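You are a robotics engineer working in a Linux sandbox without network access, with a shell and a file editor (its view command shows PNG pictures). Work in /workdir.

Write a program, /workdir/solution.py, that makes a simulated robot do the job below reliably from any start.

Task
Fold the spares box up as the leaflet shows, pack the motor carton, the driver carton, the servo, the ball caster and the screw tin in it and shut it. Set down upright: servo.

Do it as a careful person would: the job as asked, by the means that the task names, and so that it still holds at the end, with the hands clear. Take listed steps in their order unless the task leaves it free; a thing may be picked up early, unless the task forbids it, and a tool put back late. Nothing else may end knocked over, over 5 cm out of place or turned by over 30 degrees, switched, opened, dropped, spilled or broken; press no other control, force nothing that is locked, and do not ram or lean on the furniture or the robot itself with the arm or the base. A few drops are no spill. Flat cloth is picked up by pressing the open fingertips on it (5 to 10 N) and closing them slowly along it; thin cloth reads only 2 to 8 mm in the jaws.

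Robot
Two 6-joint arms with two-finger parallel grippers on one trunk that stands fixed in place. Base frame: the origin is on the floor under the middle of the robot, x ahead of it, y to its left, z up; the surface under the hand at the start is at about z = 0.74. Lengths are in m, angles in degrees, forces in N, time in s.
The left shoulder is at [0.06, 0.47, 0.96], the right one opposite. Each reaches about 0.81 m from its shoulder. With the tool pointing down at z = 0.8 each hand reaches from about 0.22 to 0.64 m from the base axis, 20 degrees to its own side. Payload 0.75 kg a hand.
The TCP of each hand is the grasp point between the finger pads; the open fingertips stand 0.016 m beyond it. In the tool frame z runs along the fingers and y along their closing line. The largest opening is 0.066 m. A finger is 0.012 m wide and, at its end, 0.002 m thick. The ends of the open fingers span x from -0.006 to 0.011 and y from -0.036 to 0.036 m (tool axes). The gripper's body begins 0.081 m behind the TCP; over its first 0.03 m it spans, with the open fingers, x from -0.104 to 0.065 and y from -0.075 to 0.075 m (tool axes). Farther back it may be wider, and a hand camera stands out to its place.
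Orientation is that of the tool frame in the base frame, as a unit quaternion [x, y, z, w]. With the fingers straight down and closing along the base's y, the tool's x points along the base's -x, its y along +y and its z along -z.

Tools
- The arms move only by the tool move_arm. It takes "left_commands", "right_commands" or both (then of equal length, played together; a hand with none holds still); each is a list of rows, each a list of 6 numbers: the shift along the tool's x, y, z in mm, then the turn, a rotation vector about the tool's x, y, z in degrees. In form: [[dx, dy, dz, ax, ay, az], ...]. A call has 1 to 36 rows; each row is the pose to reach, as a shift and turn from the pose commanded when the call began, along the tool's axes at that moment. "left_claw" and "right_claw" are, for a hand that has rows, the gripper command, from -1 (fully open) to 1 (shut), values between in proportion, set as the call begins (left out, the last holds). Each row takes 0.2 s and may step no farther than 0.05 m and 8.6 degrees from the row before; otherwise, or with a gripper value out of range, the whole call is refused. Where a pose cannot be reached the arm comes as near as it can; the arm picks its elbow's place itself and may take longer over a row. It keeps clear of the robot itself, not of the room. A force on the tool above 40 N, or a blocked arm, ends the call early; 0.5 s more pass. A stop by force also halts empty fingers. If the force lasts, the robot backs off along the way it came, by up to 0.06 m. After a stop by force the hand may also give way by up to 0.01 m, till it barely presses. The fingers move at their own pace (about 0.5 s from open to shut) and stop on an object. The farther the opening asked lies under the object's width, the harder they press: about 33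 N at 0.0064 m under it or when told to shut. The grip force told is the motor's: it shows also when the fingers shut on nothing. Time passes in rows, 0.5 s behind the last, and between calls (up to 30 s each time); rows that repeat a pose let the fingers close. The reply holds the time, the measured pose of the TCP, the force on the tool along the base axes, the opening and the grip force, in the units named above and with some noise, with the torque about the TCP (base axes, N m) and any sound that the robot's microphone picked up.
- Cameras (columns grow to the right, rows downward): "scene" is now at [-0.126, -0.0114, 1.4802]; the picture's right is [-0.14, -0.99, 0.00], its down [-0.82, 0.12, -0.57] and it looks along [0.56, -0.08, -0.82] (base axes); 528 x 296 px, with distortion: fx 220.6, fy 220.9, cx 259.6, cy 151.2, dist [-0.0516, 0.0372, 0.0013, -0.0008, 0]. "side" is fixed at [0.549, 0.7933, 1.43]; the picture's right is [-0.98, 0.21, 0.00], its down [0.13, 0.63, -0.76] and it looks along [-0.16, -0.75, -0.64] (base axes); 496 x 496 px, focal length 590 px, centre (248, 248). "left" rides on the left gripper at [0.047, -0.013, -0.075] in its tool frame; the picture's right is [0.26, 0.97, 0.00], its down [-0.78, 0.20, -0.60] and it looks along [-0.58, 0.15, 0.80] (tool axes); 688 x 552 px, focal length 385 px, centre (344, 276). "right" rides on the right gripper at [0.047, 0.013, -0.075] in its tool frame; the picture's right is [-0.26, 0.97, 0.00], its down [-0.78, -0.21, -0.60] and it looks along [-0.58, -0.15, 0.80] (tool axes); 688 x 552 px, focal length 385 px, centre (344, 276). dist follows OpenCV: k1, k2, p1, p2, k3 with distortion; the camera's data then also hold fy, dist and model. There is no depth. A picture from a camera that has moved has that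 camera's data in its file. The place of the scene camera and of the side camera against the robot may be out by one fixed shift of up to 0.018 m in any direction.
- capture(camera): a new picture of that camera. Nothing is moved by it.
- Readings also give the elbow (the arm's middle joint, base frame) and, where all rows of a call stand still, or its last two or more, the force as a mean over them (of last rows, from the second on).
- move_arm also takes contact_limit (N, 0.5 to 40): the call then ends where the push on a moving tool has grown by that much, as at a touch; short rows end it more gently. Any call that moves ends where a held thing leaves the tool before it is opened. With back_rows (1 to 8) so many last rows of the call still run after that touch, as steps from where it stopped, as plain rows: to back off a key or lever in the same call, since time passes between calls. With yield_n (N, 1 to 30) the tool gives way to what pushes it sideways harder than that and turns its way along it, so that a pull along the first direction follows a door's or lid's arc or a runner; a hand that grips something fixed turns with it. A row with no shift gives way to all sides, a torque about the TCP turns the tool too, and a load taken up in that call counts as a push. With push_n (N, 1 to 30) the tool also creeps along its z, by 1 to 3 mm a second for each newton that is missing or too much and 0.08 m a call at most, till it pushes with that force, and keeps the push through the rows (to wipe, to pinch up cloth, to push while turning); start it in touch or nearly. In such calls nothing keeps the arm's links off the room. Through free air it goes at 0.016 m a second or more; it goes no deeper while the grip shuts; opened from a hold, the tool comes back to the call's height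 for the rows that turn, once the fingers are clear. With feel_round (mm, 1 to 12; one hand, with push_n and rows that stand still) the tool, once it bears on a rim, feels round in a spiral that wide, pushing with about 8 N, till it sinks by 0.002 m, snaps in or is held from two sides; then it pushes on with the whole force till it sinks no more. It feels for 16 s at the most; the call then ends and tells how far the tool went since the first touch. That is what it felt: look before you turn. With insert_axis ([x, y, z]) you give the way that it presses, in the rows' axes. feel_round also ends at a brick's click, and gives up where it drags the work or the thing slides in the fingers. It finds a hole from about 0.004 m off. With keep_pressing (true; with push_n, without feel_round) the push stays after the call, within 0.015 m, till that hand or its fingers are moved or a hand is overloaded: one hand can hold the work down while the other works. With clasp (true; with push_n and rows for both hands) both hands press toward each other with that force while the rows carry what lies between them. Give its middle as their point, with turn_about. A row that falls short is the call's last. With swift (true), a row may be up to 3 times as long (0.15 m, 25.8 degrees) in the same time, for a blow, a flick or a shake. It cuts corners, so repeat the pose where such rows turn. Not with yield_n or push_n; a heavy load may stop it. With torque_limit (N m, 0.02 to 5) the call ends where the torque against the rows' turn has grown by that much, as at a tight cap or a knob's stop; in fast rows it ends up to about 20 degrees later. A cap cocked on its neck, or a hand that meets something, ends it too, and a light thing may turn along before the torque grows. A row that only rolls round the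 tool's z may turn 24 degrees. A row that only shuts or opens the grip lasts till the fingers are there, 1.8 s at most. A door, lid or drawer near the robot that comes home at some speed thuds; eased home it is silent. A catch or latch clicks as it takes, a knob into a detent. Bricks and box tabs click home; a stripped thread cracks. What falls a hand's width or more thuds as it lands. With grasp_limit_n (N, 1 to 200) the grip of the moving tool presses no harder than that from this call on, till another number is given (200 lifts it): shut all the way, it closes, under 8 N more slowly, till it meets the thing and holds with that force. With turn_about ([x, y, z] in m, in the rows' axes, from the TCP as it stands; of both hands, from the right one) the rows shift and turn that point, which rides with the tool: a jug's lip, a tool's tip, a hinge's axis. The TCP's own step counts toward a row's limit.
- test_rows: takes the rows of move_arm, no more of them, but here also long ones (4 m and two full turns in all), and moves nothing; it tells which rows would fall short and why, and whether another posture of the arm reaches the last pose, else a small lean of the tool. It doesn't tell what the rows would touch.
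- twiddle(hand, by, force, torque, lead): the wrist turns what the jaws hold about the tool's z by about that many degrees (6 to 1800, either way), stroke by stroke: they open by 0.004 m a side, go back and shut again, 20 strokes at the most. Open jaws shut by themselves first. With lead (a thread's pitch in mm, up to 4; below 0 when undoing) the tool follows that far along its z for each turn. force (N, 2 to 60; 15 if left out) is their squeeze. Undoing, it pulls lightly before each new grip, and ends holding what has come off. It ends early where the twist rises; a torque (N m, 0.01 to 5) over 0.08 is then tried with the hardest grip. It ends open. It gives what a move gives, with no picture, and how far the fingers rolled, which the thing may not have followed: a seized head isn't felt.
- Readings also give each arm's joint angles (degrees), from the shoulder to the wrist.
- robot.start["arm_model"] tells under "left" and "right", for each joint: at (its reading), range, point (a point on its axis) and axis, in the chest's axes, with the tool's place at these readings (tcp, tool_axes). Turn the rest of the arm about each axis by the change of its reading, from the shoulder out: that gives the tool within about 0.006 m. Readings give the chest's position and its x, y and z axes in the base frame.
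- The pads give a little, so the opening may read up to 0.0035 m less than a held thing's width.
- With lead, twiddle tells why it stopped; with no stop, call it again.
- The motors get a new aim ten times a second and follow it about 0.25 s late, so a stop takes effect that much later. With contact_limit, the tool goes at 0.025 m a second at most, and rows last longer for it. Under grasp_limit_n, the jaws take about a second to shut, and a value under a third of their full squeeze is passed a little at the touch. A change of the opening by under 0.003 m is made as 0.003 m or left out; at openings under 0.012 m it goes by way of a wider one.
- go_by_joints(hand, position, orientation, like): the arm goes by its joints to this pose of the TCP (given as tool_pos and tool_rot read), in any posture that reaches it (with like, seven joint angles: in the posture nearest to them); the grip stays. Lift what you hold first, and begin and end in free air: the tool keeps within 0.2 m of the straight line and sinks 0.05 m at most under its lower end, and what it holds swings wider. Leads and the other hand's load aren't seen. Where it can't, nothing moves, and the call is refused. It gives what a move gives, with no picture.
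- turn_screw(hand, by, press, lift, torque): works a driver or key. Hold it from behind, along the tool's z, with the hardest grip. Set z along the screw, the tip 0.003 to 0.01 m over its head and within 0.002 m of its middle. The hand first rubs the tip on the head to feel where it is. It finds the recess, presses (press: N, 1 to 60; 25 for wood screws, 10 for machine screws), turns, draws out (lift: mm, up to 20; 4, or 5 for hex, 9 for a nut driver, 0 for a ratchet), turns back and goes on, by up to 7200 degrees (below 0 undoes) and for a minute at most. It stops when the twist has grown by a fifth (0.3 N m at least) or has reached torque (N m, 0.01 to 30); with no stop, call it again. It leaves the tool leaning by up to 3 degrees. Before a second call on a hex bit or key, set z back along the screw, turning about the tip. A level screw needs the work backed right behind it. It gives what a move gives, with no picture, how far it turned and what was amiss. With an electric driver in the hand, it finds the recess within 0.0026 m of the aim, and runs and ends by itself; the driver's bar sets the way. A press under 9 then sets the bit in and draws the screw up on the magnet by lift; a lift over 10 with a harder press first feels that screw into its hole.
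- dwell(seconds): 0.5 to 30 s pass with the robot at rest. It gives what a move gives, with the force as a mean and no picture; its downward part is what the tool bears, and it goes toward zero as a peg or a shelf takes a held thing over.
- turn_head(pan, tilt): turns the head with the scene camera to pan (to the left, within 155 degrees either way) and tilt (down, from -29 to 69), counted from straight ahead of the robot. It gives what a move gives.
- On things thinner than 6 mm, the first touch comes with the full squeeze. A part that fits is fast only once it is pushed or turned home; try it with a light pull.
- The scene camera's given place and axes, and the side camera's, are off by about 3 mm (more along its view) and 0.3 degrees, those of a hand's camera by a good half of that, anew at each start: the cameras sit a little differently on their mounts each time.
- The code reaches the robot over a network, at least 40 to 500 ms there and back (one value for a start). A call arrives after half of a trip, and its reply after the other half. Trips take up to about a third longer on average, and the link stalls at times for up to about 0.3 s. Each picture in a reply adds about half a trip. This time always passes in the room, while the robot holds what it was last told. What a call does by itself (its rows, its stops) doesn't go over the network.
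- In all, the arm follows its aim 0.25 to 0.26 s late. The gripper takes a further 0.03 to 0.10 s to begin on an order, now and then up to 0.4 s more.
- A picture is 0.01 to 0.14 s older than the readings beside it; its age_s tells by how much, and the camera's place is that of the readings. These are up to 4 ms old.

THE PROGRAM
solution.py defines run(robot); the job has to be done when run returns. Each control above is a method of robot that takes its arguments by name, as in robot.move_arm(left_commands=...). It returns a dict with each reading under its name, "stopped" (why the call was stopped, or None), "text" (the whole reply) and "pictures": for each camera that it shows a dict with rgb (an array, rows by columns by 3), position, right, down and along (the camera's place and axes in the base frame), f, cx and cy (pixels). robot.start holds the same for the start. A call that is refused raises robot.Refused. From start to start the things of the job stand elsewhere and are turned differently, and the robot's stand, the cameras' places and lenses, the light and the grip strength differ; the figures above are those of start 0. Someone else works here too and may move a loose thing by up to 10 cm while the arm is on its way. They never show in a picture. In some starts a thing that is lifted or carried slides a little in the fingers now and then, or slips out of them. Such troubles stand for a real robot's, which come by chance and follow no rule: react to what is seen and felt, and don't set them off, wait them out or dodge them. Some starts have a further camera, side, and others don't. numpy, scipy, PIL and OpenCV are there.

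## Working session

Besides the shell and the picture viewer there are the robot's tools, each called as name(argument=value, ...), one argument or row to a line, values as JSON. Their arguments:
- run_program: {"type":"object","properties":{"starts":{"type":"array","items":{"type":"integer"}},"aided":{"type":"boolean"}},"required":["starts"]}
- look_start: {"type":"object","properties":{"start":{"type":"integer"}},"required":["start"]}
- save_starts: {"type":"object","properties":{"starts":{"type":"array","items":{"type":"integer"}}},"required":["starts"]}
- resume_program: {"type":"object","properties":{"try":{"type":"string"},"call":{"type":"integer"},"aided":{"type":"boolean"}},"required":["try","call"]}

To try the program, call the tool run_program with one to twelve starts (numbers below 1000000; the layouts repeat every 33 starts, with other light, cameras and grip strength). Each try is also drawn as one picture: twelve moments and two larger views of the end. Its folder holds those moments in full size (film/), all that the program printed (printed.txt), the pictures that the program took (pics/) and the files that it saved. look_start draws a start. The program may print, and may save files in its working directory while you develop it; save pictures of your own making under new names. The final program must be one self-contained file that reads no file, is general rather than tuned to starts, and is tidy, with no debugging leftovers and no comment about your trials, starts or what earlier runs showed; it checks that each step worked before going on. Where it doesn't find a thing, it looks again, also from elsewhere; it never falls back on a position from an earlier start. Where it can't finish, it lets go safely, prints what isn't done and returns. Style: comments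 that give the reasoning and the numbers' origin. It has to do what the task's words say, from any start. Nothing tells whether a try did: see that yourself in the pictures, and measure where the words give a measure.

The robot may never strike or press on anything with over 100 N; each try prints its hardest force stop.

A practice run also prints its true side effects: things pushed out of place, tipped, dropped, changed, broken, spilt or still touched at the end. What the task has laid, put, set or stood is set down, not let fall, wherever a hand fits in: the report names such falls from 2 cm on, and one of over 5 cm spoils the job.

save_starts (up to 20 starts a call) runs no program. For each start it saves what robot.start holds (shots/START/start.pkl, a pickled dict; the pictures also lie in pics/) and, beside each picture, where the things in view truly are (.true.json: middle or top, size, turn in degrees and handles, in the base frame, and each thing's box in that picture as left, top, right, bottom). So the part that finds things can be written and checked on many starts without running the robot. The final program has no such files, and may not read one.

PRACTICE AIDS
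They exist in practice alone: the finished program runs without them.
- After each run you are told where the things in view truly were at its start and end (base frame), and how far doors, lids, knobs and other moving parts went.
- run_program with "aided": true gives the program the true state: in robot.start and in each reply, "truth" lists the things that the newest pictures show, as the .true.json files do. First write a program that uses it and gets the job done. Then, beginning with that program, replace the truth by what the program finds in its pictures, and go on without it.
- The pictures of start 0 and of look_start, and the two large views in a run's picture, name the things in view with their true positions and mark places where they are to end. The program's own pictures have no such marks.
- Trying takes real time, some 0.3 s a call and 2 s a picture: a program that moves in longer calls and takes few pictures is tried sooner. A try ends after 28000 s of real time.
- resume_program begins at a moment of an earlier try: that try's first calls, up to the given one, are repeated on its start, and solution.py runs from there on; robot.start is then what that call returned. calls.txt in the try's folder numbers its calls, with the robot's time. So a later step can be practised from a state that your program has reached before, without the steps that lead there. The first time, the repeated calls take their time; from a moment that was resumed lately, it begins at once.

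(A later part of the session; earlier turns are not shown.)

View /workdir/pics/t.png

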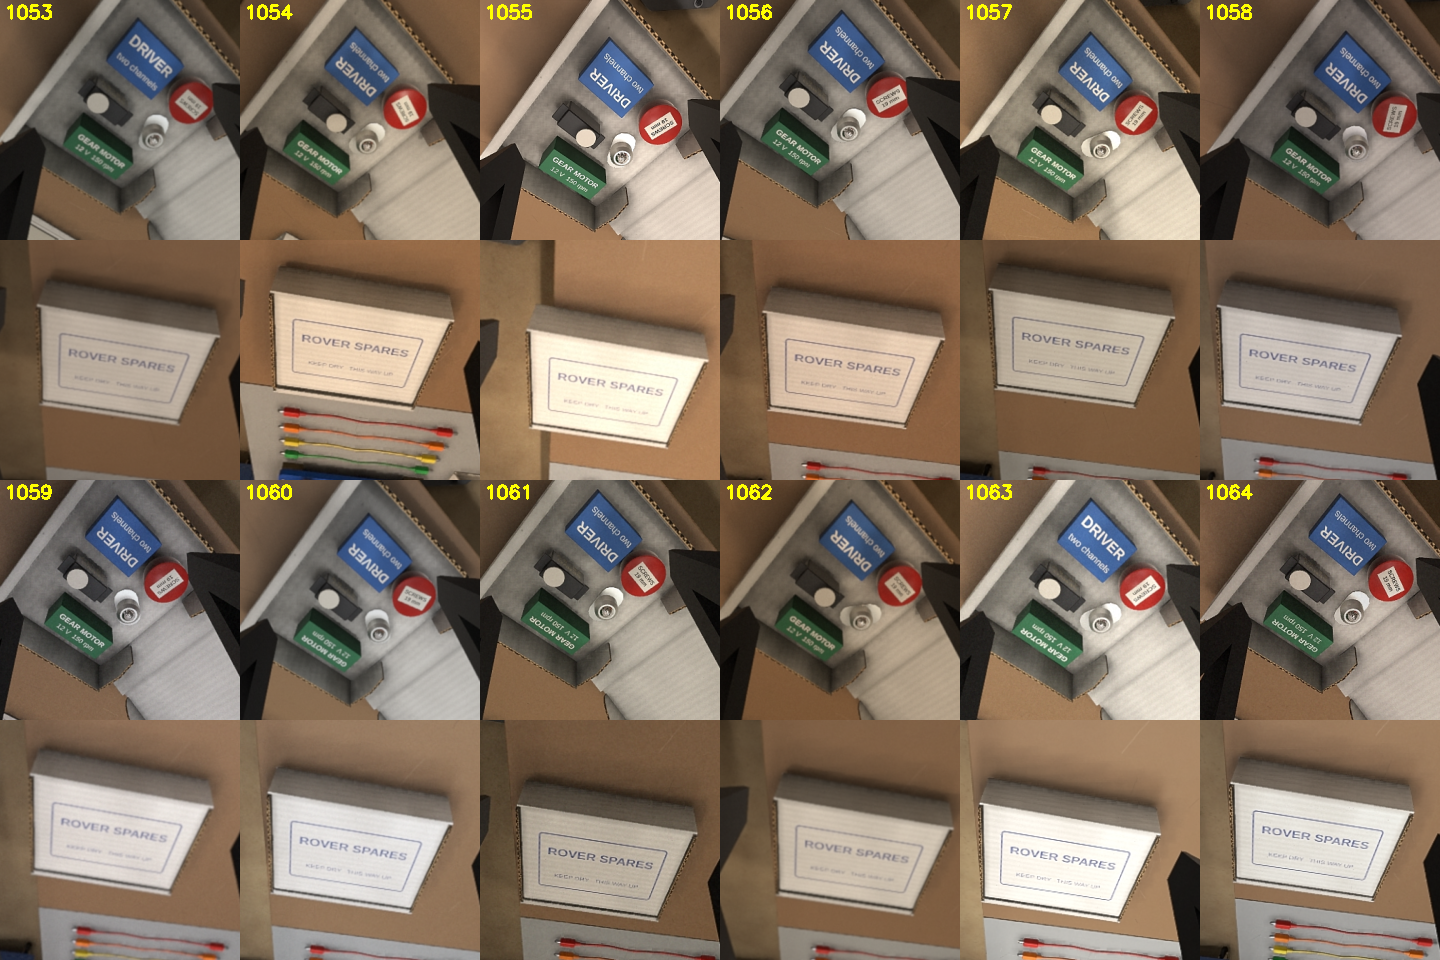

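run_program(
  starts=[1065,1066,1067,1068,1069,1070,1071,1072,1073],
)

```text
start 1065: the program ran to its end; ended at 1095 s after 588 calls; force stops 0; side effects: none; picture: runs/081_start1065/film.png
truly, at the start (base frame, m): spares box middle [0.404, 0.204, 0.741], turned 0.0 degrees; motor carton middle [0.575, -0.116, 0.755], turned -162.0 degrees; spares box inside top [0.404, 0.205, 0.743], turned 0.0 degrees; driver carton middle [0.545, -0.037, 0.749], turned 163.0 degrees; servo middle [0.46, -0.108, 0.755], turned -75.0 degrees; ball caster middle [0.407, -0.013, 0.751], turned -107.0 degrees; screw tin middle [0.311, -0.057, 0.75], turned -21.0 degrees; spares box left side middle [0.29, 0.205, 0.741], turned to 0.0 degrees (shut 90.0, open 0.0); spares box front wall middle [0.404, 0.104, 0.741], turned to -0.0 degrees (shut 90.0, open 0.0); spares box back wall middle [0.405, 0.303, 0.741], turned to -0.0 degrees (shut 90.0, open 0.0); spares box left front ear middle [0.29, 0.103, 0.741], turned to -0.0 degrees (shut 90.0, open 0.0); spares box left back ear middle [0.291, 0.303, 0.741], turned to 0.0 degrees (shut 90.0, open 0.0); spares box wall top middle [0.403, 0.079, 0.741], turned to -0.0 degrees (shut 90.0, open 0.0); red plug middle [0.331, -0.18, 0.746], turned -90.0 degrees; spares box inner wall middle [0.403, 0.053, 0.741], turned to 0.0 degrees (shut 90.0, open 0.0); orange plug middle [0.331, -0.225, 0.746], turned -90.0 degrees
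truly, at the end (base frame, m): spares box middle [0.39, 0.168, 0.742], turned -3.0 degrees; motor carton middle [0.575, -0.116, 0.755], turned -162.0 degrees; spares box inside top [0.39, 0.17, 0.743], turned -3.0 degrees; driver carton middle [0.67, -0.19, 0.749], turned -160.0 degrees; servo middle [0.4, -0.139, 0.755], turned -179.0 degrees; ball caster middle [0.288, -0.153, 0.751], turned -109.0 degrees; screw tin middle [0.285, -0.209, 0.75], turned -7.0 degrees; spares box lid flap middle [0.405, 0.451, 0.742], turned to 0.3 degrees (shut 90.0, open 0.0); spares box left lid wing middle [0.297, 0.37, 0.742], turned to 0.4 degrees (shut 90.0, open 0.0); spares box lid middle [0.4, 0.361, 0.741], turned to 0.0 degrees (shut 90.0, open 0.0); green plug middle [0.331, -0.315, 0.746], turned -90.0 degrees; green lead middle [0.455, -0.317, 0.743]; spares box left back ear middle [0.323, 0.247, 0.769], turned to 84.9 degrees (shut 90.0, open 0.0); spares box right lid wing middle [0.504, 0.358, 0.742], turned to 0.4 degrees (shut 90.0, open 0.0); yellow plug middle [0.331, -0.27, 0.746], turned -90.0 degrees; spares box back wall middle [0.395, 0.267, 0.742], turned to -0.0 degrees (shut 90.0, open 0.0)
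truly, parts that move: spares box left side turns from 90 (shut) to 0 (open) degrees: 0 at the start, -0.1 to 130.6 on the way, 77.9 at the end; spares box front wall turns from 90 (shut) to 0 (open) degrees: -0 at the start, -1.3 to 1.1 on the way, 0 at the end; spares box back wall turns from 90 (shut) to 0 (open) degrees: -0 at the start, -2 to 0.4 on the way, -0 at the end; spares box left front ear turns from 90 (shut) to 0 (open) degrees: -0 at the start, -1.5 to 141.3 on the way, 78.5 at the end; spares box left back ear turns from 90 (shut) to 0 (open) degrees: 0 at the start, 0 to 142.4 on the way, 84.9 at the end; spares box wall top turns from 90 (shut) to 0 (open) degrees: -0 at the start, -0.1 to 1.3 on the way, -0 at the end; spares box inner wall turns from 90 (shut) to 0 (open) degrees: 0 at the start, 0 to 0.8 on the way, 0 at the end; spares box lid flap turns from 90 (shut) to 0 (open) degrees: 0 at the start, 0 to 0.5 on the way, 0.3 at the end
beginning the step anew: the left arm cannot reach [0.331 0.134 0.893]
beginning the step anew: the left arm cannot reach [0.332 0.133 0.893]
beginning the step anew: the left arm cannot reach [0.334 0.133 0.893]
beginning the step anew: the left arm cannot reach [0.335 0.132 0.893]
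beginning the step anew: the left arm cannot reach [0.337 0.131 0.893]
beginning the step anew: the left arm cannot reach [0.336 0.131 0.893]
beginning the step anew: the left arm cannot reach [0.339 0.131 0.893]
beginning the step anew: the left arm cannot reach [0.34  0.13  0.893]
Giving up: the step keeps going wrong. Not done: roll the front wall over and lock it; crease the back wall; crease the lid's near wing; crease the lid's far wing; crease the lid's flap; pack the five things; shut the lid

start 1066: the program ran to its end; ended at 1551 s after 792 calls; force stops 0; side effects: none; picture: runs/081_start1066/film.png
truly, at the start (base frame, m): spares box middle [0.433, 0.094, 0.741], turned 27.0 degrees; motor carton middle [0.648, -0.135, 0.755], turned 149.0 degrees; spares box inside top [0.432, 0.096, 0.743], turned 27.0 degrees; driver carton middle [0.527, -0.158, 0.749], turned -75.0 degrees; servo middle [0.306, -0.222, 0.755], turned 152.0 degrees; ball caster middle [0.284, -0.069, 0.751], turned 31.0 degrees; screw tin middle [0.372, -0.152, 0.75], turned 139.0 degrees; spares box left side middle [0.331, 0.042, 0.741], turned to 0.0 degrees (shut 90.0, open 0.0); spares box left back ear middle [0.286, 0.13, 0.741], turned to 0.0 degrees (shut 90.0, open 0.0); spares box back wall middle [0.387, 0.183, 0.741], turned to -0.0 degrees (shut 90.0, open 0.0); spares box left front ear middle [0.378, -0.048, 0.741], turned to -0.0 degrees (shut 90.0, open 0.0); spares box front wall middle [0.478, 0.006, 0.741], turned to -0.0 degrees (shut 90.0, open 0.0); spares box left lid wing middle [0.25, 0.221, 0.741], turned to 0.0 degrees (shut 90.0, open 0.0); red plug middle [0.331, -0.28, 0.746], turned -90.0 degrees; spares box lid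 middle [0.344, 0.266, 0.741], turned to -0.0 degrees (shut 90.0, open 0.0); spares box wall top middle [0.49, -0.017, 0.741], turned to -0.0 degrees (shut 90.0, open 0.0)
truly, at the end (base frame, m): spares box middle [0.352, -0.003, 0.741], turned -1.0 degrees; spares box inside top [0.352, -0.001, 0.743], turned -1.0 degrees; driver carton middle [0.305, -0.021, 0.752], turned -92.0 degrees; servo middle [0.359, -0.022, 0.758], turned 88.0 degrees; ball caster middle [0.359, 0.036, 0.754], turned 7.0 degrees; screw tin middle [0.308, 0.035, 0.753], turned 138.0 degrees; green plug middle [0.331, -0.415, 0.746], turned -90.0 degrees; yellow plug middle [0.331, -0.37, 0.746], turned -90.0 degrees; green lead middle [0.455, -0.417, 0.743]; orange plug middle [0.331, -0.325, 0.746], turned -90.0 degrees; yellow lead middle [0.455, -0.372, 0.743]; red plug middle [0.331, -0.28, 0.746], turned -90.0 degrees; orange lead middle [0.455, -0.327, 0.743]; red lead middle [0.455, -0.282, 0.743]; green plug middle [0.579, -0.415, 0.746], turned -90.0 degrees; yellow plug middle [0.579, -0.37, 0.746], turned -90.0 degrees
truly, parts that move: spares box left side turns from 90 (shut) to 0 (open) degrees: 0 at the start, -0.2 to 130.2 on the way, 88.6 at the end; spares box left back ear turns from 90 (shut) to 0 (open) degrees: 0 at the start, 0 to 142.3 on the way, 89.4 at the end; spares box back wall turns from 90 (shut) to 0 (open) degrees: -0 at the start, -1.3 to 90.6 on the way, 87.2 at the end; spares box left front ear turns from 90 (shut) to 0 (open) degrees: -0 at the start, -0.8 to 141.7 on the way, 89.6 at the end; spares box front wall turns from 90 (shut) to 0 (open) degrees: -0 at the start, -1 to 91.1 on the way, 89.5 at the end; spares box left lid wing turns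 from 90 (shut) to 0 (open) degrees: 0 at the start, 0 to 144.1 on the way, 87.5 at the end; spares box lid turns from 90 (shut) to 0 (open) degrees: -0 at the start, -2.5 to 93.1 on the way, 93.1 at the end; spares box wall top turns from 90 (shut) to 0 (open) degrees: -0 at the start, -0.1 to 96.4 on the way, 84.2 at the end

start 1067: the program ran to its end; ended at 1567 s after 916 calls; force stops 0; side effects: none; picture: runs/081_start1067/film.png
truly, at the start (base frame, m): spares box middle [0.389, 0.206, 0.741], turned 28.0 degrees; motor carton middle [0.49, -0.101, 0.755], turned 126.0 degrees; spares box inside top [0.388, 0.208, 0.743], turned 28.0 degrees; driver carton middle [0.593, -0.084, 0.749], turned -155.0 degrees; servo middle [0.436, -0.015, 0.755], turned -152.0 degrees; ball caster middle [0.356, -0.051, 0.751], turned 69.0 degrees; screw tin middle [0.28, 0.033, 0.75], turned -33.0 degrees; spares box front wall middle [0.435, 0.118, 0.741], turned to -0.0 degrees (shut 90.0, open 0.0); spares box left side middle [0.288, 0.153, 0.741], turned to 0.0 degrees (shut 90.0, open 0.0); spares box wall top middle [0.447, 0.096, 0.741], turned to -0.0 degrees (shut 90.0, open 0.0); spares box back wall middle [0.343, 0.294, 0.741], turned to -0.0 degrees (shut 90.0, open 0.0); spares box left front ear middle [0.335, 0.063, 0.741], turned to -0.0 degrees (shut 90.0, open 0.0); spares box inner wall middle [0.459, 0.073, 0.741], turned to -0.0 degrees (shut 90.0, open 0.0); spares box right side middle [0.49, 0.259, 0.741], turned to 0.0 degrees (shut 90.0, open 0.0); spares box left back ear middle [0.242, 0.241, 0.741], turned to 0.0 degrees (shut 90.0, open 0.0); spares box right front ear middle [0.537, 0.169, 0.741], turned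 to -0.0 degrees (shut 90.0, open 0.0)
truly, at the end (base frame, m): spares box middle [0.361, 0.0, 0.741], turned -1.0 degrees; motor carton middle [0.414, 0.005, 0.758], turned -90.0 degrees; spares box inside top [0.361, 0.001, 0.743], turned -1.0 degrees; driver carton middle [0.314, -0.021, 0.752], turned -90.0 degrees; servo middle [0.367, -0.022, 0.758], turned -90.0 degrees; ball caster middle [0.367, 0.037, 0.754], turned 76.0 degrees; screw tin middle [0.316, 0.035, 0.753], turned 40.0 degrees; green plug middle [0.331, -0.315, 0.746], turned -90.0 degrees; green lead middle [0.455, -0.317, 0.743]; yellow plug middle [0.331, -0.27, 0.746], turned -90.0 degrees; yellow lead middle [0.455, -0.272, 0.743]; orange plug middle [0.331, -0.225, 0.746], turned -90.0 degrees; orange lead middle [0.455, -0.227, 0.743]; green plug middle [0.579, -0.315, 0.746], turned -90.0 degrees; red plug middle [0.331, -0.18, 0.746], turned -90.0 degrees; yellow plug middle [0.579, -0.27, 0.746], turned -90.0 degrees
truly, parts that move: spares box front wall turns from 90 (shut) to 0 (open) degrees: -0 at the start, -1.3 to 91.4 on the way, 89.4 at the end; spares box left side turns from 90 (shut) to 0 (open) degrees: 0 at the start, -0.1 to 130.9 on the way, 89.2 at the end; spares box wall top turns from 90 (shut) to 0 (open) degrees: -0 at the start, -0.2 to 96.7 on the way, 85.8 at the end; spares box back wall turns from 90 (shut) to 0 (open) degrees: -0 at the start, -1.3 to 90.6 on the way, 87.7 at the end; spares box left front ear turns from 90 (shut) to 0 (open) degrees: -0 at the start, -1 to 141.7 on the way, 89.6 at the end; spares box inner wall turns from 90 (shut) to 0 (open) degrees: -0 at the start, -0.1 to 109.1 on the way, 94.7 at the end; spares box right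 side turns from 90 (shut) to 0 (open) degrees: 0 at the start, -0.1 to 131.4 on the way, 89.2 at the end; spares box left back ear turns from 90 (shut) to 0 (open) degrees: 0 at the start, 0 to 142.4 on the way, 89.4 at the end

start 1068: the program ran to its end; ended at 1502 s after 832 calls; force stops 0; side effects: none; picture: runs/081_start1068/film.png
truly, at the start (base frame, m): spares box middle [0.467, 0.108, 0.741], turned 6.0 degrees; motor carton middle [0.348, -0.147, 0.755], turned 162.0 degrees; spares box inside top [0.467, 0.109, 0.743], turned 6.0 degrees; driver carton middle [0.514, -0.132, 0.749], turned -87.0 degrees; servo middle [0.589, -0.137, 0.755], turned -144.0 degrees; ball caster middle [0.312, -0.221, 0.751], turned -63.0 degrees; screw tin middle [0.308, -0.058, 0.75], turned 129.0 degrees; red lead middle [0.455, -0.282, 0.743]; orange lead middle [0.455, -0.327, 0.743]; yellow lead middle [0.455, -0.372, 0.743]; orange plug middle [0.331, -0.325, 0.746], turned -90.0 degrees; red plug middle [0.331, -0.28, 0.746], turned -90.0 degrees; green lead middle [0.455, -0.417, 0.743]; yellow plug middle [0.331, -0.37, 0.746], turned -90.0 degrees; orange plug middle [0.579, -0.325, 0.746], turned -90.0 degrees; red plug middle [0.579, -0.28, 0.746], turned -90.0 degrees
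truly, at the end (base frame, m): spares box middle [0.358, -0.001, 0.741], turned -1.0 degrees; motor carton middle [0.409, 0.006, 0.758], turned -91.0 degrees; spares box inside top [0.358, 0.001, 0.743], turned -1.0 degrees; driver carton middle [0.312, -0.021, 0.752], turned -91.0 degrees; servo middle [0.365, -0.02, 0.758], turned -90.0 degrees; ball caster middle [0.366, 0.043, 0.754], turned -55.0 degrees; screw tin middle [0.312, 0.036, 0.753], turned 142.0 degrees; green plug middle [0.331, -0.415, 0.746], turned -90.0 degrees; yellow plug middle [0.331, -0.37, 0.746], turned -90.0 degrees; green lead middle [0.455, -0.417, 0.743]; orange plug middle [0.331, -0.325, 0.746], turned -90.0 degrees; yellow lead middle [0.455, -0.372, 0.743]; orange lead middle [0.455, -0.327, 0.743]; red plug middle [0.331, -0.28, 0.746], turned -90.0 degrees; red lead middle [0.455, -0.282, 0.743]; green plug middle [0.579, -0.415, 0.746], turned -90.0 degrees
truly, parts that move: spares box lid flap turns from 90 (shut) to 0 (open) degrees: 0 at the start, -15.1 to 105.4 on the way, 84.7 at the end; spares box left lid wing turns from 90 (shut) to 0 (open) degrees: 0 at the start, -0.3 to 143.6 on the way, 87.5 at the end; spares box back wall turns from 90 (shut) to 0 (open) degrees: -0 at the start, -2.2 to 90.6 on the way, 87.2 at the end; spares box lid turns from 90 (shut) to 0 (open) degrees: 0 at the start, -4.7 to 93.4 on the way, 93.4 at the end; spares box left back ear turns from 90 (shut) to 0 (open) degrees: 0 at the start, 0 to 142.1 on the way, 89.3 at the end; spares box right back ear turns from 90 (shut) to 0 (open) degrees: 0 at the start, 0 to 142.6 on the way, 89.3 at the end; spares box left side turns from 90 (shut) to 0 (open) degrees: 0 at the start, -0.2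 to 130.4 on the way, 88.7 at the end; spares box right lid wing turns from 90 (shut) to 0 (open) degrees: 0 at the start, 0 to 145.7 on the way, 87.5 at the end

start 1069: the program ran to its end; ended at 1663 s after 770 calls; force stops 0; side effects: none; picture: runs/081_start1069/film.png
truly, at the start (base frame, m): spares box middle [0.447, 0.121, 0.741], turned -12.0 degrees; motor carton middle [0.629, -0.102, 0.755], turned -132.0 degrees; spares box inside top [0.447, 0.122, 0.743], turned -12.0 degrees; driver carton middle [0.533, -0.161, 0.749], turned 87.0 degrees; servo middle [0.458, -0.131, 0.755], turned 108.0 degrees; ball caster middle [0.394, -0.171, 0.751], turned 3.0 degrees; screw tin middle [0.29, -0.064, 0.75], turned 106.0 degrees; red lead middle [0.455, -0.282, 0.743]; red plug middle [0.331, -0.28, 0.746], turned -90.0 degrees; orange lead middle [0.455, -0.327, 0.743]; orange plug middle [0.331, -0.325, 0.746], turned -90.0 degrees; yellow lead middle [0.455, -0.372, 0.743]; yellow plug middle [0.331, -0.37, 0.746], turned -90.0 degrees; red plug middle [0.579, -0.28, 0.746], turned -90.0 degrees; orange plug middle [0.579, -0.325, 0.746], turned -90.0 degrees; green lead middle [0.455, -0.417, 0.743]
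truly, at the end (base frame, m): spares box middle [0.362, -0.004, 0.741], turned -1.0 degrees; motor carton middle [0.413, 0.004, 0.758], turned -91.0 degrees; spares box inside top [0.362, -0.003, 0.743], turned -1.0 degrees; driver carton middle [0.311, -0.024, 0.752], turned 86.0 degrees; servo middle [0.366, -0.026, 0.758], turned 89.0 degrees; ball caster middle [0.368, 0.035, 0.754], turned 2.0 degrees; screw tin middle [0.316, 0.033, 0.753], turned 111.0 degrees; green plug middle [0.331, -0.415, 0.746], turned -90.0 degrees; yellow plug middle [0.331, -0.37, 0.746], turned -90.0 degrees; green lead middle [0.455, -0.417, 0.743]; orange plug middle [0.331, -0.325, 0.746], turned -90.0 degrees; yellow lead middle [0.455, -0.372, 0.743]; orange lead middle [0.455, -0.327, 0.743]; red plug middle [0.331, -0.28, 0.746], turned -90.0 degrees; red lead middle [0.455, -0.282, 0.743]; green plug middle [0.579, -0.415, 0.746], turned -90.0 degrees
truly, parts that move: spares box left lid wing turns from 90 (shut) to 0 (open) degrees: 0 at the start, 0 to 145.6 on the way, 87.5 at the end; spares box lid flap turns from 90 (shut) to 0 (open) degrees: 0 at the start, -15.2 to 105 on the way, 85.4 at the end; spares box left back ear turns from 90 (shut) to 0 (open) degrees: 0 at the start, 0 to 142 on the way, 89.4 at the end; spares box back wall turns from 90 (shut) to 0 (open) degrees: -0 at the start, -3.6 to 90.6 on the way, 87.5 at the end; spares box lid turns from 90 (shut) to 0 (open) degrees: 0 at the start, -3.5 to 92.7 on the way, 92.7 at the end; spares box left side turns from 90 (shut) to 0 (open) degrees: 0 at the start, -0.1 to 131.3 on the way, 88.6 at the end; spares box right back ear turns from 90 (shut) to 0 (open) degrees: 0 at the start, 0 to 142.4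 on the way, 89.4 at the end; spares box right lid wing turns from 90 (shut) to 0 (open) degrees: 0 at the start, 0 to 145.8 on the way, 87.5 at the end

start 1070: the program ran to its end; ended at 1380 s after 809 calls; force stops 0; side effects: none; picture: runs/081_start1070/film.png
truly, at the start (base frame, m): spares box middle [0.445, 0.057, 0.741], turned -1.0 degrees; motor carton middle [0.647, -0.132, 0.755], turned 175.0 degrees; spares box inside top [0.445, 0.059, 0.743], turned -1.0 degrees; driver carton middle [0.516, -0.17, 0.749], turned -91.0 degrees; servo middle [0.438, -0.212, 0.755], turned -94.0 degrees; ball caster middle [0.385, -0.16, 0.751], turned -137.0 degrees; screw tin middle [0.294, -0.171, 0.75], turned -173.0 degrees; spares box left side middle [0.331, 0.059, 0.741], turned to 0.0 degrees (shut 90.0, open 0.0); spares box left back ear middle [0.332, 0.158, 0.741], turned to 0.0 degrees (shut 90.0, open 0.0); spares box left front ear middle [0.33, -0.043, 0.741], turned to -0.0 degrees (shut 90.0, open 0.0); spares box back wall middle [0.446, 0.157, 0.741], turned to -0.0 degrees (shut 90.0, open 0.0); spares box front wall middle [0.444, -0.042, 0.741], turned to -0.0 degrees (shut 90.0, open 0.0); red lead middle [0.455, -0.282, 0.743]; red plug middle [0.331, -0.28, 0.746], turned -90.0 degrees; orange lead middle [0.455, -0.327, 0.743]; spares box wall top middle [0.443, -0.068, 0.741], turned to -0.0 degrees (shut 90.0, open 0.0)
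truly, at the end (base frame, m): spares box middle [0.365, -0.003, 0.741], turned -1.0 degrees; motor carton middle [0.416, 0.004, 0.758], turned -91.0 degrees; driver carton middle [0.318, -0.021, 0.752], turned -91.0 degrees; servo middle [0.37, -0.022, 0.758], turned -90.0 degrees; ball caster middle [0.372, 0.036, 0.754], turned -154.0 degrees; screw tin middle [0.318, 0.033, 0.753], turned 126.0 degrees; green plug middle [0.331, -0.415, 0.746], turned -90.0 degrees; yellow plug middle [0.331, -0.37, 0.746], turned -90.0 degrees; green lead middle [0.455, -0.417, 0.743]; orange plug middle [0.331, -0.325, 0.746], turned -90.0 degrees; yellow lead middle [0.455, -0.372, 0.743]; orange lead middle [0.455, -0.327, 0.743]; red plug middle [0.331, -0.28, 0.746], turned -90.0 degrees; red lead middle [0.455, -0.282, 0.743]; green plug middle [0.579, -0.415, 0.746], turned -90.0 degrees; yellow plug middle [0.579, -0.37, 0.746], turned -90.0 degrees
truly, parts that move: spares box left side turns from 90 (shut) to 0 (open) degrees: 0 at the start, 0 to 132.6 on the way, 89.1 at the end; spares box left back ear turns from 90 (shut) to 0 (open) degrees: 0 at the start, 0 to 143 on the way, 89.3 at the end; spares box left front ear turns from 90 (shut) to 0 (open) degrees: -0 at the start, -1.8 to 140.4 on the way, 89.6 at the end; spares box back wall turns from 90 (shut) to 0 (open) degrees: -0 at the start, -1.4 to 90.6 on the way, 87.2 at the end; spares box front wall turns from 90 (shut) to 0 (open) degrees: -0 at the start, -3.8 to 91.3 on the way, 89.5 at the end; spares box wall top turns from 90 (shut) to 0 (open) degrees: -0 at the start, -0.1 to 96.3 on the way, 83.5 at the end; spares box lid flap turns from 90 (shut) to 0 (open) degrees: 0 at the start, -14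 to 104.4 on the way, 85 at the end; spares box left lid wing turns from 90 (shut) to 0 (open) degrees: 0 at the start, -0.3 to 143.8 on the way, 87.5 at the end
beginning the step anew: the screw tin has been moved

start 1071: the program ran to its end; ended at 1416 s after 794 calls; force stops 0; side effects: none; picture: runs/081_start1071/film.png
truly, at the start (base frame, m): spares box middle [0.398, 0.004, 0.741], turned 11.0 degrees; motor carton middle [0.591, -0.226, 0.755], turned -20.0 degrees; spares box inside top [0.398, 0.006, 0.743], turned 11.0 degrees; driver carton middle [0.447, -0.222, 0.749], turned -128.0 degrees; servo middle [0.388, -0.228, 0.755], turned -94.0 degrees; ball caster middle [0.555, -0.151, 0.751], turned -4.0 degrees; screw tin middle [0.309, -0.207, 0.75], turned -152.0 degrees; spares box back wall middle [0.38, 0.102, 0.741], turned to -0.0 degrees (shut 90.0, open 0.0); spares box left back ear middle [0.268, 0.08, 0.741], turned to 0.0 degrees (shut 90.0, open 0.0); spares box left side middle [0.286, -0.017, 0.741], turned to 0.0 degrees (shut 90.0, open 0.0); spares box lid middle [0.363, 0.194, 0.741], turned to 0.0 degrees (shut 90.0, open 0.0); spares box left lid wing middle [0.26, 0.178, 0.741], turned to 0.0 degrees (shut 90.0, open 0.0); spares box right back ear middle [0.492, 0.123, 0.741], turned to 0.0 degrees (shut 90.0, open 0.0); spares box right side middle [0.511, 0.026, 0.741], turned to 0.0 degrees (shut 90.0, open 0.0); red lead middle [0.405, -0.332, 0.743]; spares box front wall middle [0.417, -0.093, 0.741], turned to -0.0 degrees (shut 90.0, open 0.0)
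truly, at the end (base frame, m): spares box middle [0.357, -0.005, 0.741], turned -2.0 degrees; motor carton middle [0.41, 0.001, 0.758], turned 88.0 degrees; spares box inside top [0.357, -0.003, 0.743], turned -2.0 degrees; driver carton middle [0.311, -0.025, 0.752], turned -91.0 degrees; servo middle [0.363, -0.027, 0.758], turned -91.0 degrees; ball caster middle [0.364, 0.034, 0.754], turned 1.0 degrees; screw tin middle [0.314, 0.032, 0.753], turned -153.0 degrees; green plug middle [0.281, -0.465, 0.746], turned -90.0 degrees; green lead middle [0.405, -0.467, 0.743]; yellow plug middle [0.281, -0.42, 0.746], turned -90.0 degrees; yellow lead middle [0.405, -0.422, 0.743]; orange plug middle [0.281, -0.375, 0.746], turned -90.0 degrees; orange lead middle [0.405, -0.377, 0.743]; red plug middle [0.281, -0.33, 0.746], turned -90.0 degrees; red lead middle [0.405, -0.332, 0.743]; green plug middle [0.529, -0.465, 0.746], turned -90.0 degrees
truly, parts that move: spares box back wall turns from 90 (shut) to 0 (open) degrees: -0 at the start, -1.3 to 90.6 on the way, 87.8 at the end; spares box left back ear turns from 90 (shut) to 0 (open) degrees: 0 at the start, 0 to 142.7 on the way, 89.4 at the end; spares box left side turns from 90 (shut) to 0 (open) degrees: 0 at the start, -0.2 to 130.4 on the way, 88.7 at the end; spares box lid turns from 90 (shut) to 0 (open) degrees: 0 at the start, -8.4 to 93.2 on the way, 93.2 at the end; spares box left lid wing turns from 90 (shut) to 0 (open) degrees: 0 at the start, -0.3 to 142.1 on the way, 87.5 at the end; spares box right back ear turns from 90 (shut) to 0 (open) degrees: 0 at the start, -8 to 142.2 on the way, 89.4 at the end; spares box right side turns from 90 (shut) to 0 (open) degrees: 0 at the start,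 -0.1 to 131.4 on the way, 89.2 at the end; spares box front wall turns from 90 (shut) to 0 (open) degrees: -0 at the start, -1.5 to 91.3 on the way, 89.4 at the end

start 1072: the program ran to its end; ended at 1327 s after 738 calls; force stops 0; side effects: none; picture: runs/081_start1072/film.png
truly, at the start (base frame, m): spares box middle [0.384, 0.081, 0.741], turned -4.0 degrees; motor carton middle [0.387, -0.274, 0.755], turned 4.0 degrees; spares box inside top [0.384, 0.082, 0.743], turned -4.0 degrees; driver carton middle [0.444, -0.165, 0.749], turned 89.0 degrees; servo middle [0.556, -0.189, 0.755], turned -146.0 degrees; ball caster middle [0.372, -0.206, 0.751], turned -133.0 degrees; screw tin middle [0.332, -0.137, 0.75], turned -14.0 degrees; orange lead middle [0.405, -0.377, 0.743]; yellow lead middle [0.405, -0.422, 0.743]; red lead middle [0.405, -0.332, 0.743]; green lead middle [0.405, -0.467, 0.743]; orange plug middle [0.529, -0.375, 0.746], turned -90.0 degrees; yellow plug middle [0.529, -0.42, 0.746], turned -90.0 degrees; red plug middle [0.529, -0.33, 0.746], turned -90.0 degrees; green plug middle [0.529, -0.465, 0.746], turned -90.0 degrees; orange plug middle [0.281, -0.375, 0.746], turned -90.0 degrees
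truly, at the end (base frame, m): spares box middle [0.358, -0.002, 0.741], turned -1.0 degrees; motor carton middle [0.411, 0.006, 0.758], turned 90.0 degrees; spares box inside top [0.358, 0.0, 0.743], turned -1.0 degrees; driver carton middle [0.312, -0.021, 0.752], turned 89.0 degrees; servo middle [0.363, -0.021, 0.758], turned -90.0 degrees; ball caster middle [0.366, 0.038, 0.754], turned -121.0 degrees; screw tin middle [0.313, 0.038, 0.753], turned -14.0 degrees; green plug middle [0.281, -0.465, 0.746], turned -90.0 degrees; green lead middle [0.405, -0.467, 0.743]; yellow plug middle [0.281, -0.42, 0.746], turned -90.0 degrees; yellow lead middle [0.405, -0.422, 0.743]; orange plug middle [0.281, -0.375, 0.746], turned -90.0 degrees; orange lead middle [0.405, -0.377, 0.743]; red plug middle [0.281, -0.33, 0.746], turned -90.0 degrees; red lead middle [0.405, -0.332, 0.743]; green plug middle [0.529, -0.465, 0.746], turned -90.0 degrees
truly, parts that move: spares box lid flap turns from 90 (shut) to 0 (open) degrees: 0 at the start, -15.1 to 103.3 on the way, 84.9 at the end; spares box back wall turns from 90 (shut) to 0 (open) degrees: -0 at the start, -2.1 to 90.6 on the way, 87.7 at the end; spares box left back ear turns from 90 (shut) to 0 (open) degrees: 0 at the start, 0 to 142.5 on the way, 90.2 at the end; spares box lid turns from 90 (shut) to 0 (open) degrees: 0 at the start, -2.2 to 93.2 on the way, 93.2 at the end; spares box left lid wing turns from 90 (shut) to 0 (open) degrees: 0 at the start, -0.3 to 143.6 on the way, 87.5 at the end; spares box left side turns from 90 (shut) to 0 (open) degrees: 0 at the start, -0.2 to 132.5 on the way, 88.6 at the end; spares box right back ear turns from 90 (shut) to 0 (open) degrees: 0 at the start,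 0 to 142.3 on the way, 90.2 at the end; spares box right lid wing turns from 90 (shut) to 0 (open) degrees: 0 at the start, 0 to 146.1 on the way, 87.5 at the end

start 1073: the program ran to its end; ended at 1386 s after 776 calls; force stops 0; side effects: none; picture: runs/081_start1073/film.png
truly, at the start (base frame, m): spares box middle [0.392, 0.031, 0.741], turned -25.0 degrees; motor carton middle [0.637, -0.259, 0.755], turned -148.0 degrees; spares box inside top [0.393, 0.033, 0.743], turned -25.0 degrees; driver carton middle [0.546, -0.162, 0.749], turned -147.0 degrees; servo middle [0.298, -0.144, 0.755], turned 78.0 degrees; ball caster middle [0.29, -0.229, 0.751], turned 145.0 degrees; screw tin middle [0.372, -0.251, 0.75], turned -174.0 degrees; spares box left side middle [0.288, 0.079, 0.741], turned to 0.0 degrees (shut 90.0, open 0.0); spares box front wall middle [0.351, -0.059, 0.741], turned to -0.0 degrees (shut 90.0, open 0.0); spares box wall top middle [0.34, -0.082, 0.741], turned to -0.0 degrees (shut 90.0, open 0.0); spares box back wall middle [0.433, 0.122, 0.741], turned to -0.0 degrees (shut 90.0, open 0.0); spares box left front ear middle [0.246, -0.014, 0.741], turned to -0.0 degrees (shut 90.0, open 0.0); spares box left back ear middle [0.329, 0.169, 0.741], turned to 0.0 degrees (shut 90.0, open 0.0); spares box inner wall middle [0.329, -0.106, 0.741], turned to 0.0 degrees (shut 90.0, open 0.0); spares box right side middle [0.496, -0.016, 0.741], turned to 0.0 degrees (shut 90.0, open 0.0); spares box right front ear middle [0.453, -0.109, 0.741], turned to -0.0 degrees (shut 90.0, open 0.0)
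truly, at the end (base frame, m): spares box middle [0.357, -0.009, 0.741], turned -3.0 degrees; motor carton middle [0.409, -0.004, 0.758], turned -94.0 degrees; spares box inside top [0.357, -0.007, 0.743], turned -3.0 degrees; driver carton middle [0.311, -0.027, 0.752], turned -93.0 degrees; servo middle [0.362, -0.031, 0.758], turned 87.0 degrees; green plug middle [0.331, -0.465, 0.746], turned -90.0 degrees; yellow plug middle [0.331, -0.42, 0.746], turned -90.0 degrees; orange plug middle [0.331, -0.375, 0.746], turned -90.0 degrees; green lead middle [0.455, -0.467, 0.743]; yellow lead middle [0.455, -0.422, 0.743]; red plug middle [0.331, -0.33, 0.746], turned -90.0 degrees; orange lead middle [0.455, -0.377, 0.743]; red lead middle [0.455, -0.332, 0.743]; orange t-shirt middle [0.533, 0.69, 0.77], its own corners (two of the hem, then the upper outer ends) [[0.456, 0.71, 0.742], [0.522, 0.661, 0.745], [0.521, 0.604, 0.741], [0.478, 0.779, 0.741]], the middle of its top edge [0.632, 0.665, 0.749], 18% lying open; green plug middle [0.579, -0.465, 0.746], turned -90.0 degrees; yellow plug middle [0.579, -0.42, 0.746], turned -90.0 degrees
truly, parts that move: spares box left side turns from 90 (shut) to 0 (open) degrees: 0 at the start, -0.1 to 130.4 on the way, 88.6 at the end; spares box front wall turns from 90 (shut) to 0 (open) degrees: -0 at the start, -2.7 to 90.9 on the way, 89.4 at the end; spares box wall top turns from 90 (shut) to 0 (open) degrees: -0 at the start, -0.2 to 93.8 on the way, 84.8 at the end; spares box back wall turns from 90 (shut) to 0 (open) degrees: -0 at the start, -1.5 to 90.6 on the way, 87.2 at the end; spares box left front ear turns from 90 (shut) to 0 (open) degrees: -0 at the start, -1.4 to 140.2 on the way, 89.6 at the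 end; spares box left back ear turns from 90 (shut) to 0 (open) degrees: 0 at the start, 0 to 142 on the way, 89.6 at the end; spares box inner wall turns from 90 (shut) to 0 (open) degrees: 0 at the start, 0 to 110.4 on the way, 95.7 at the end; spares box right side turns from 90 (shut) to 0 (open) degrees: 0 at the start, -0.1 to 130.9 on the way, 89.1 at the end
```

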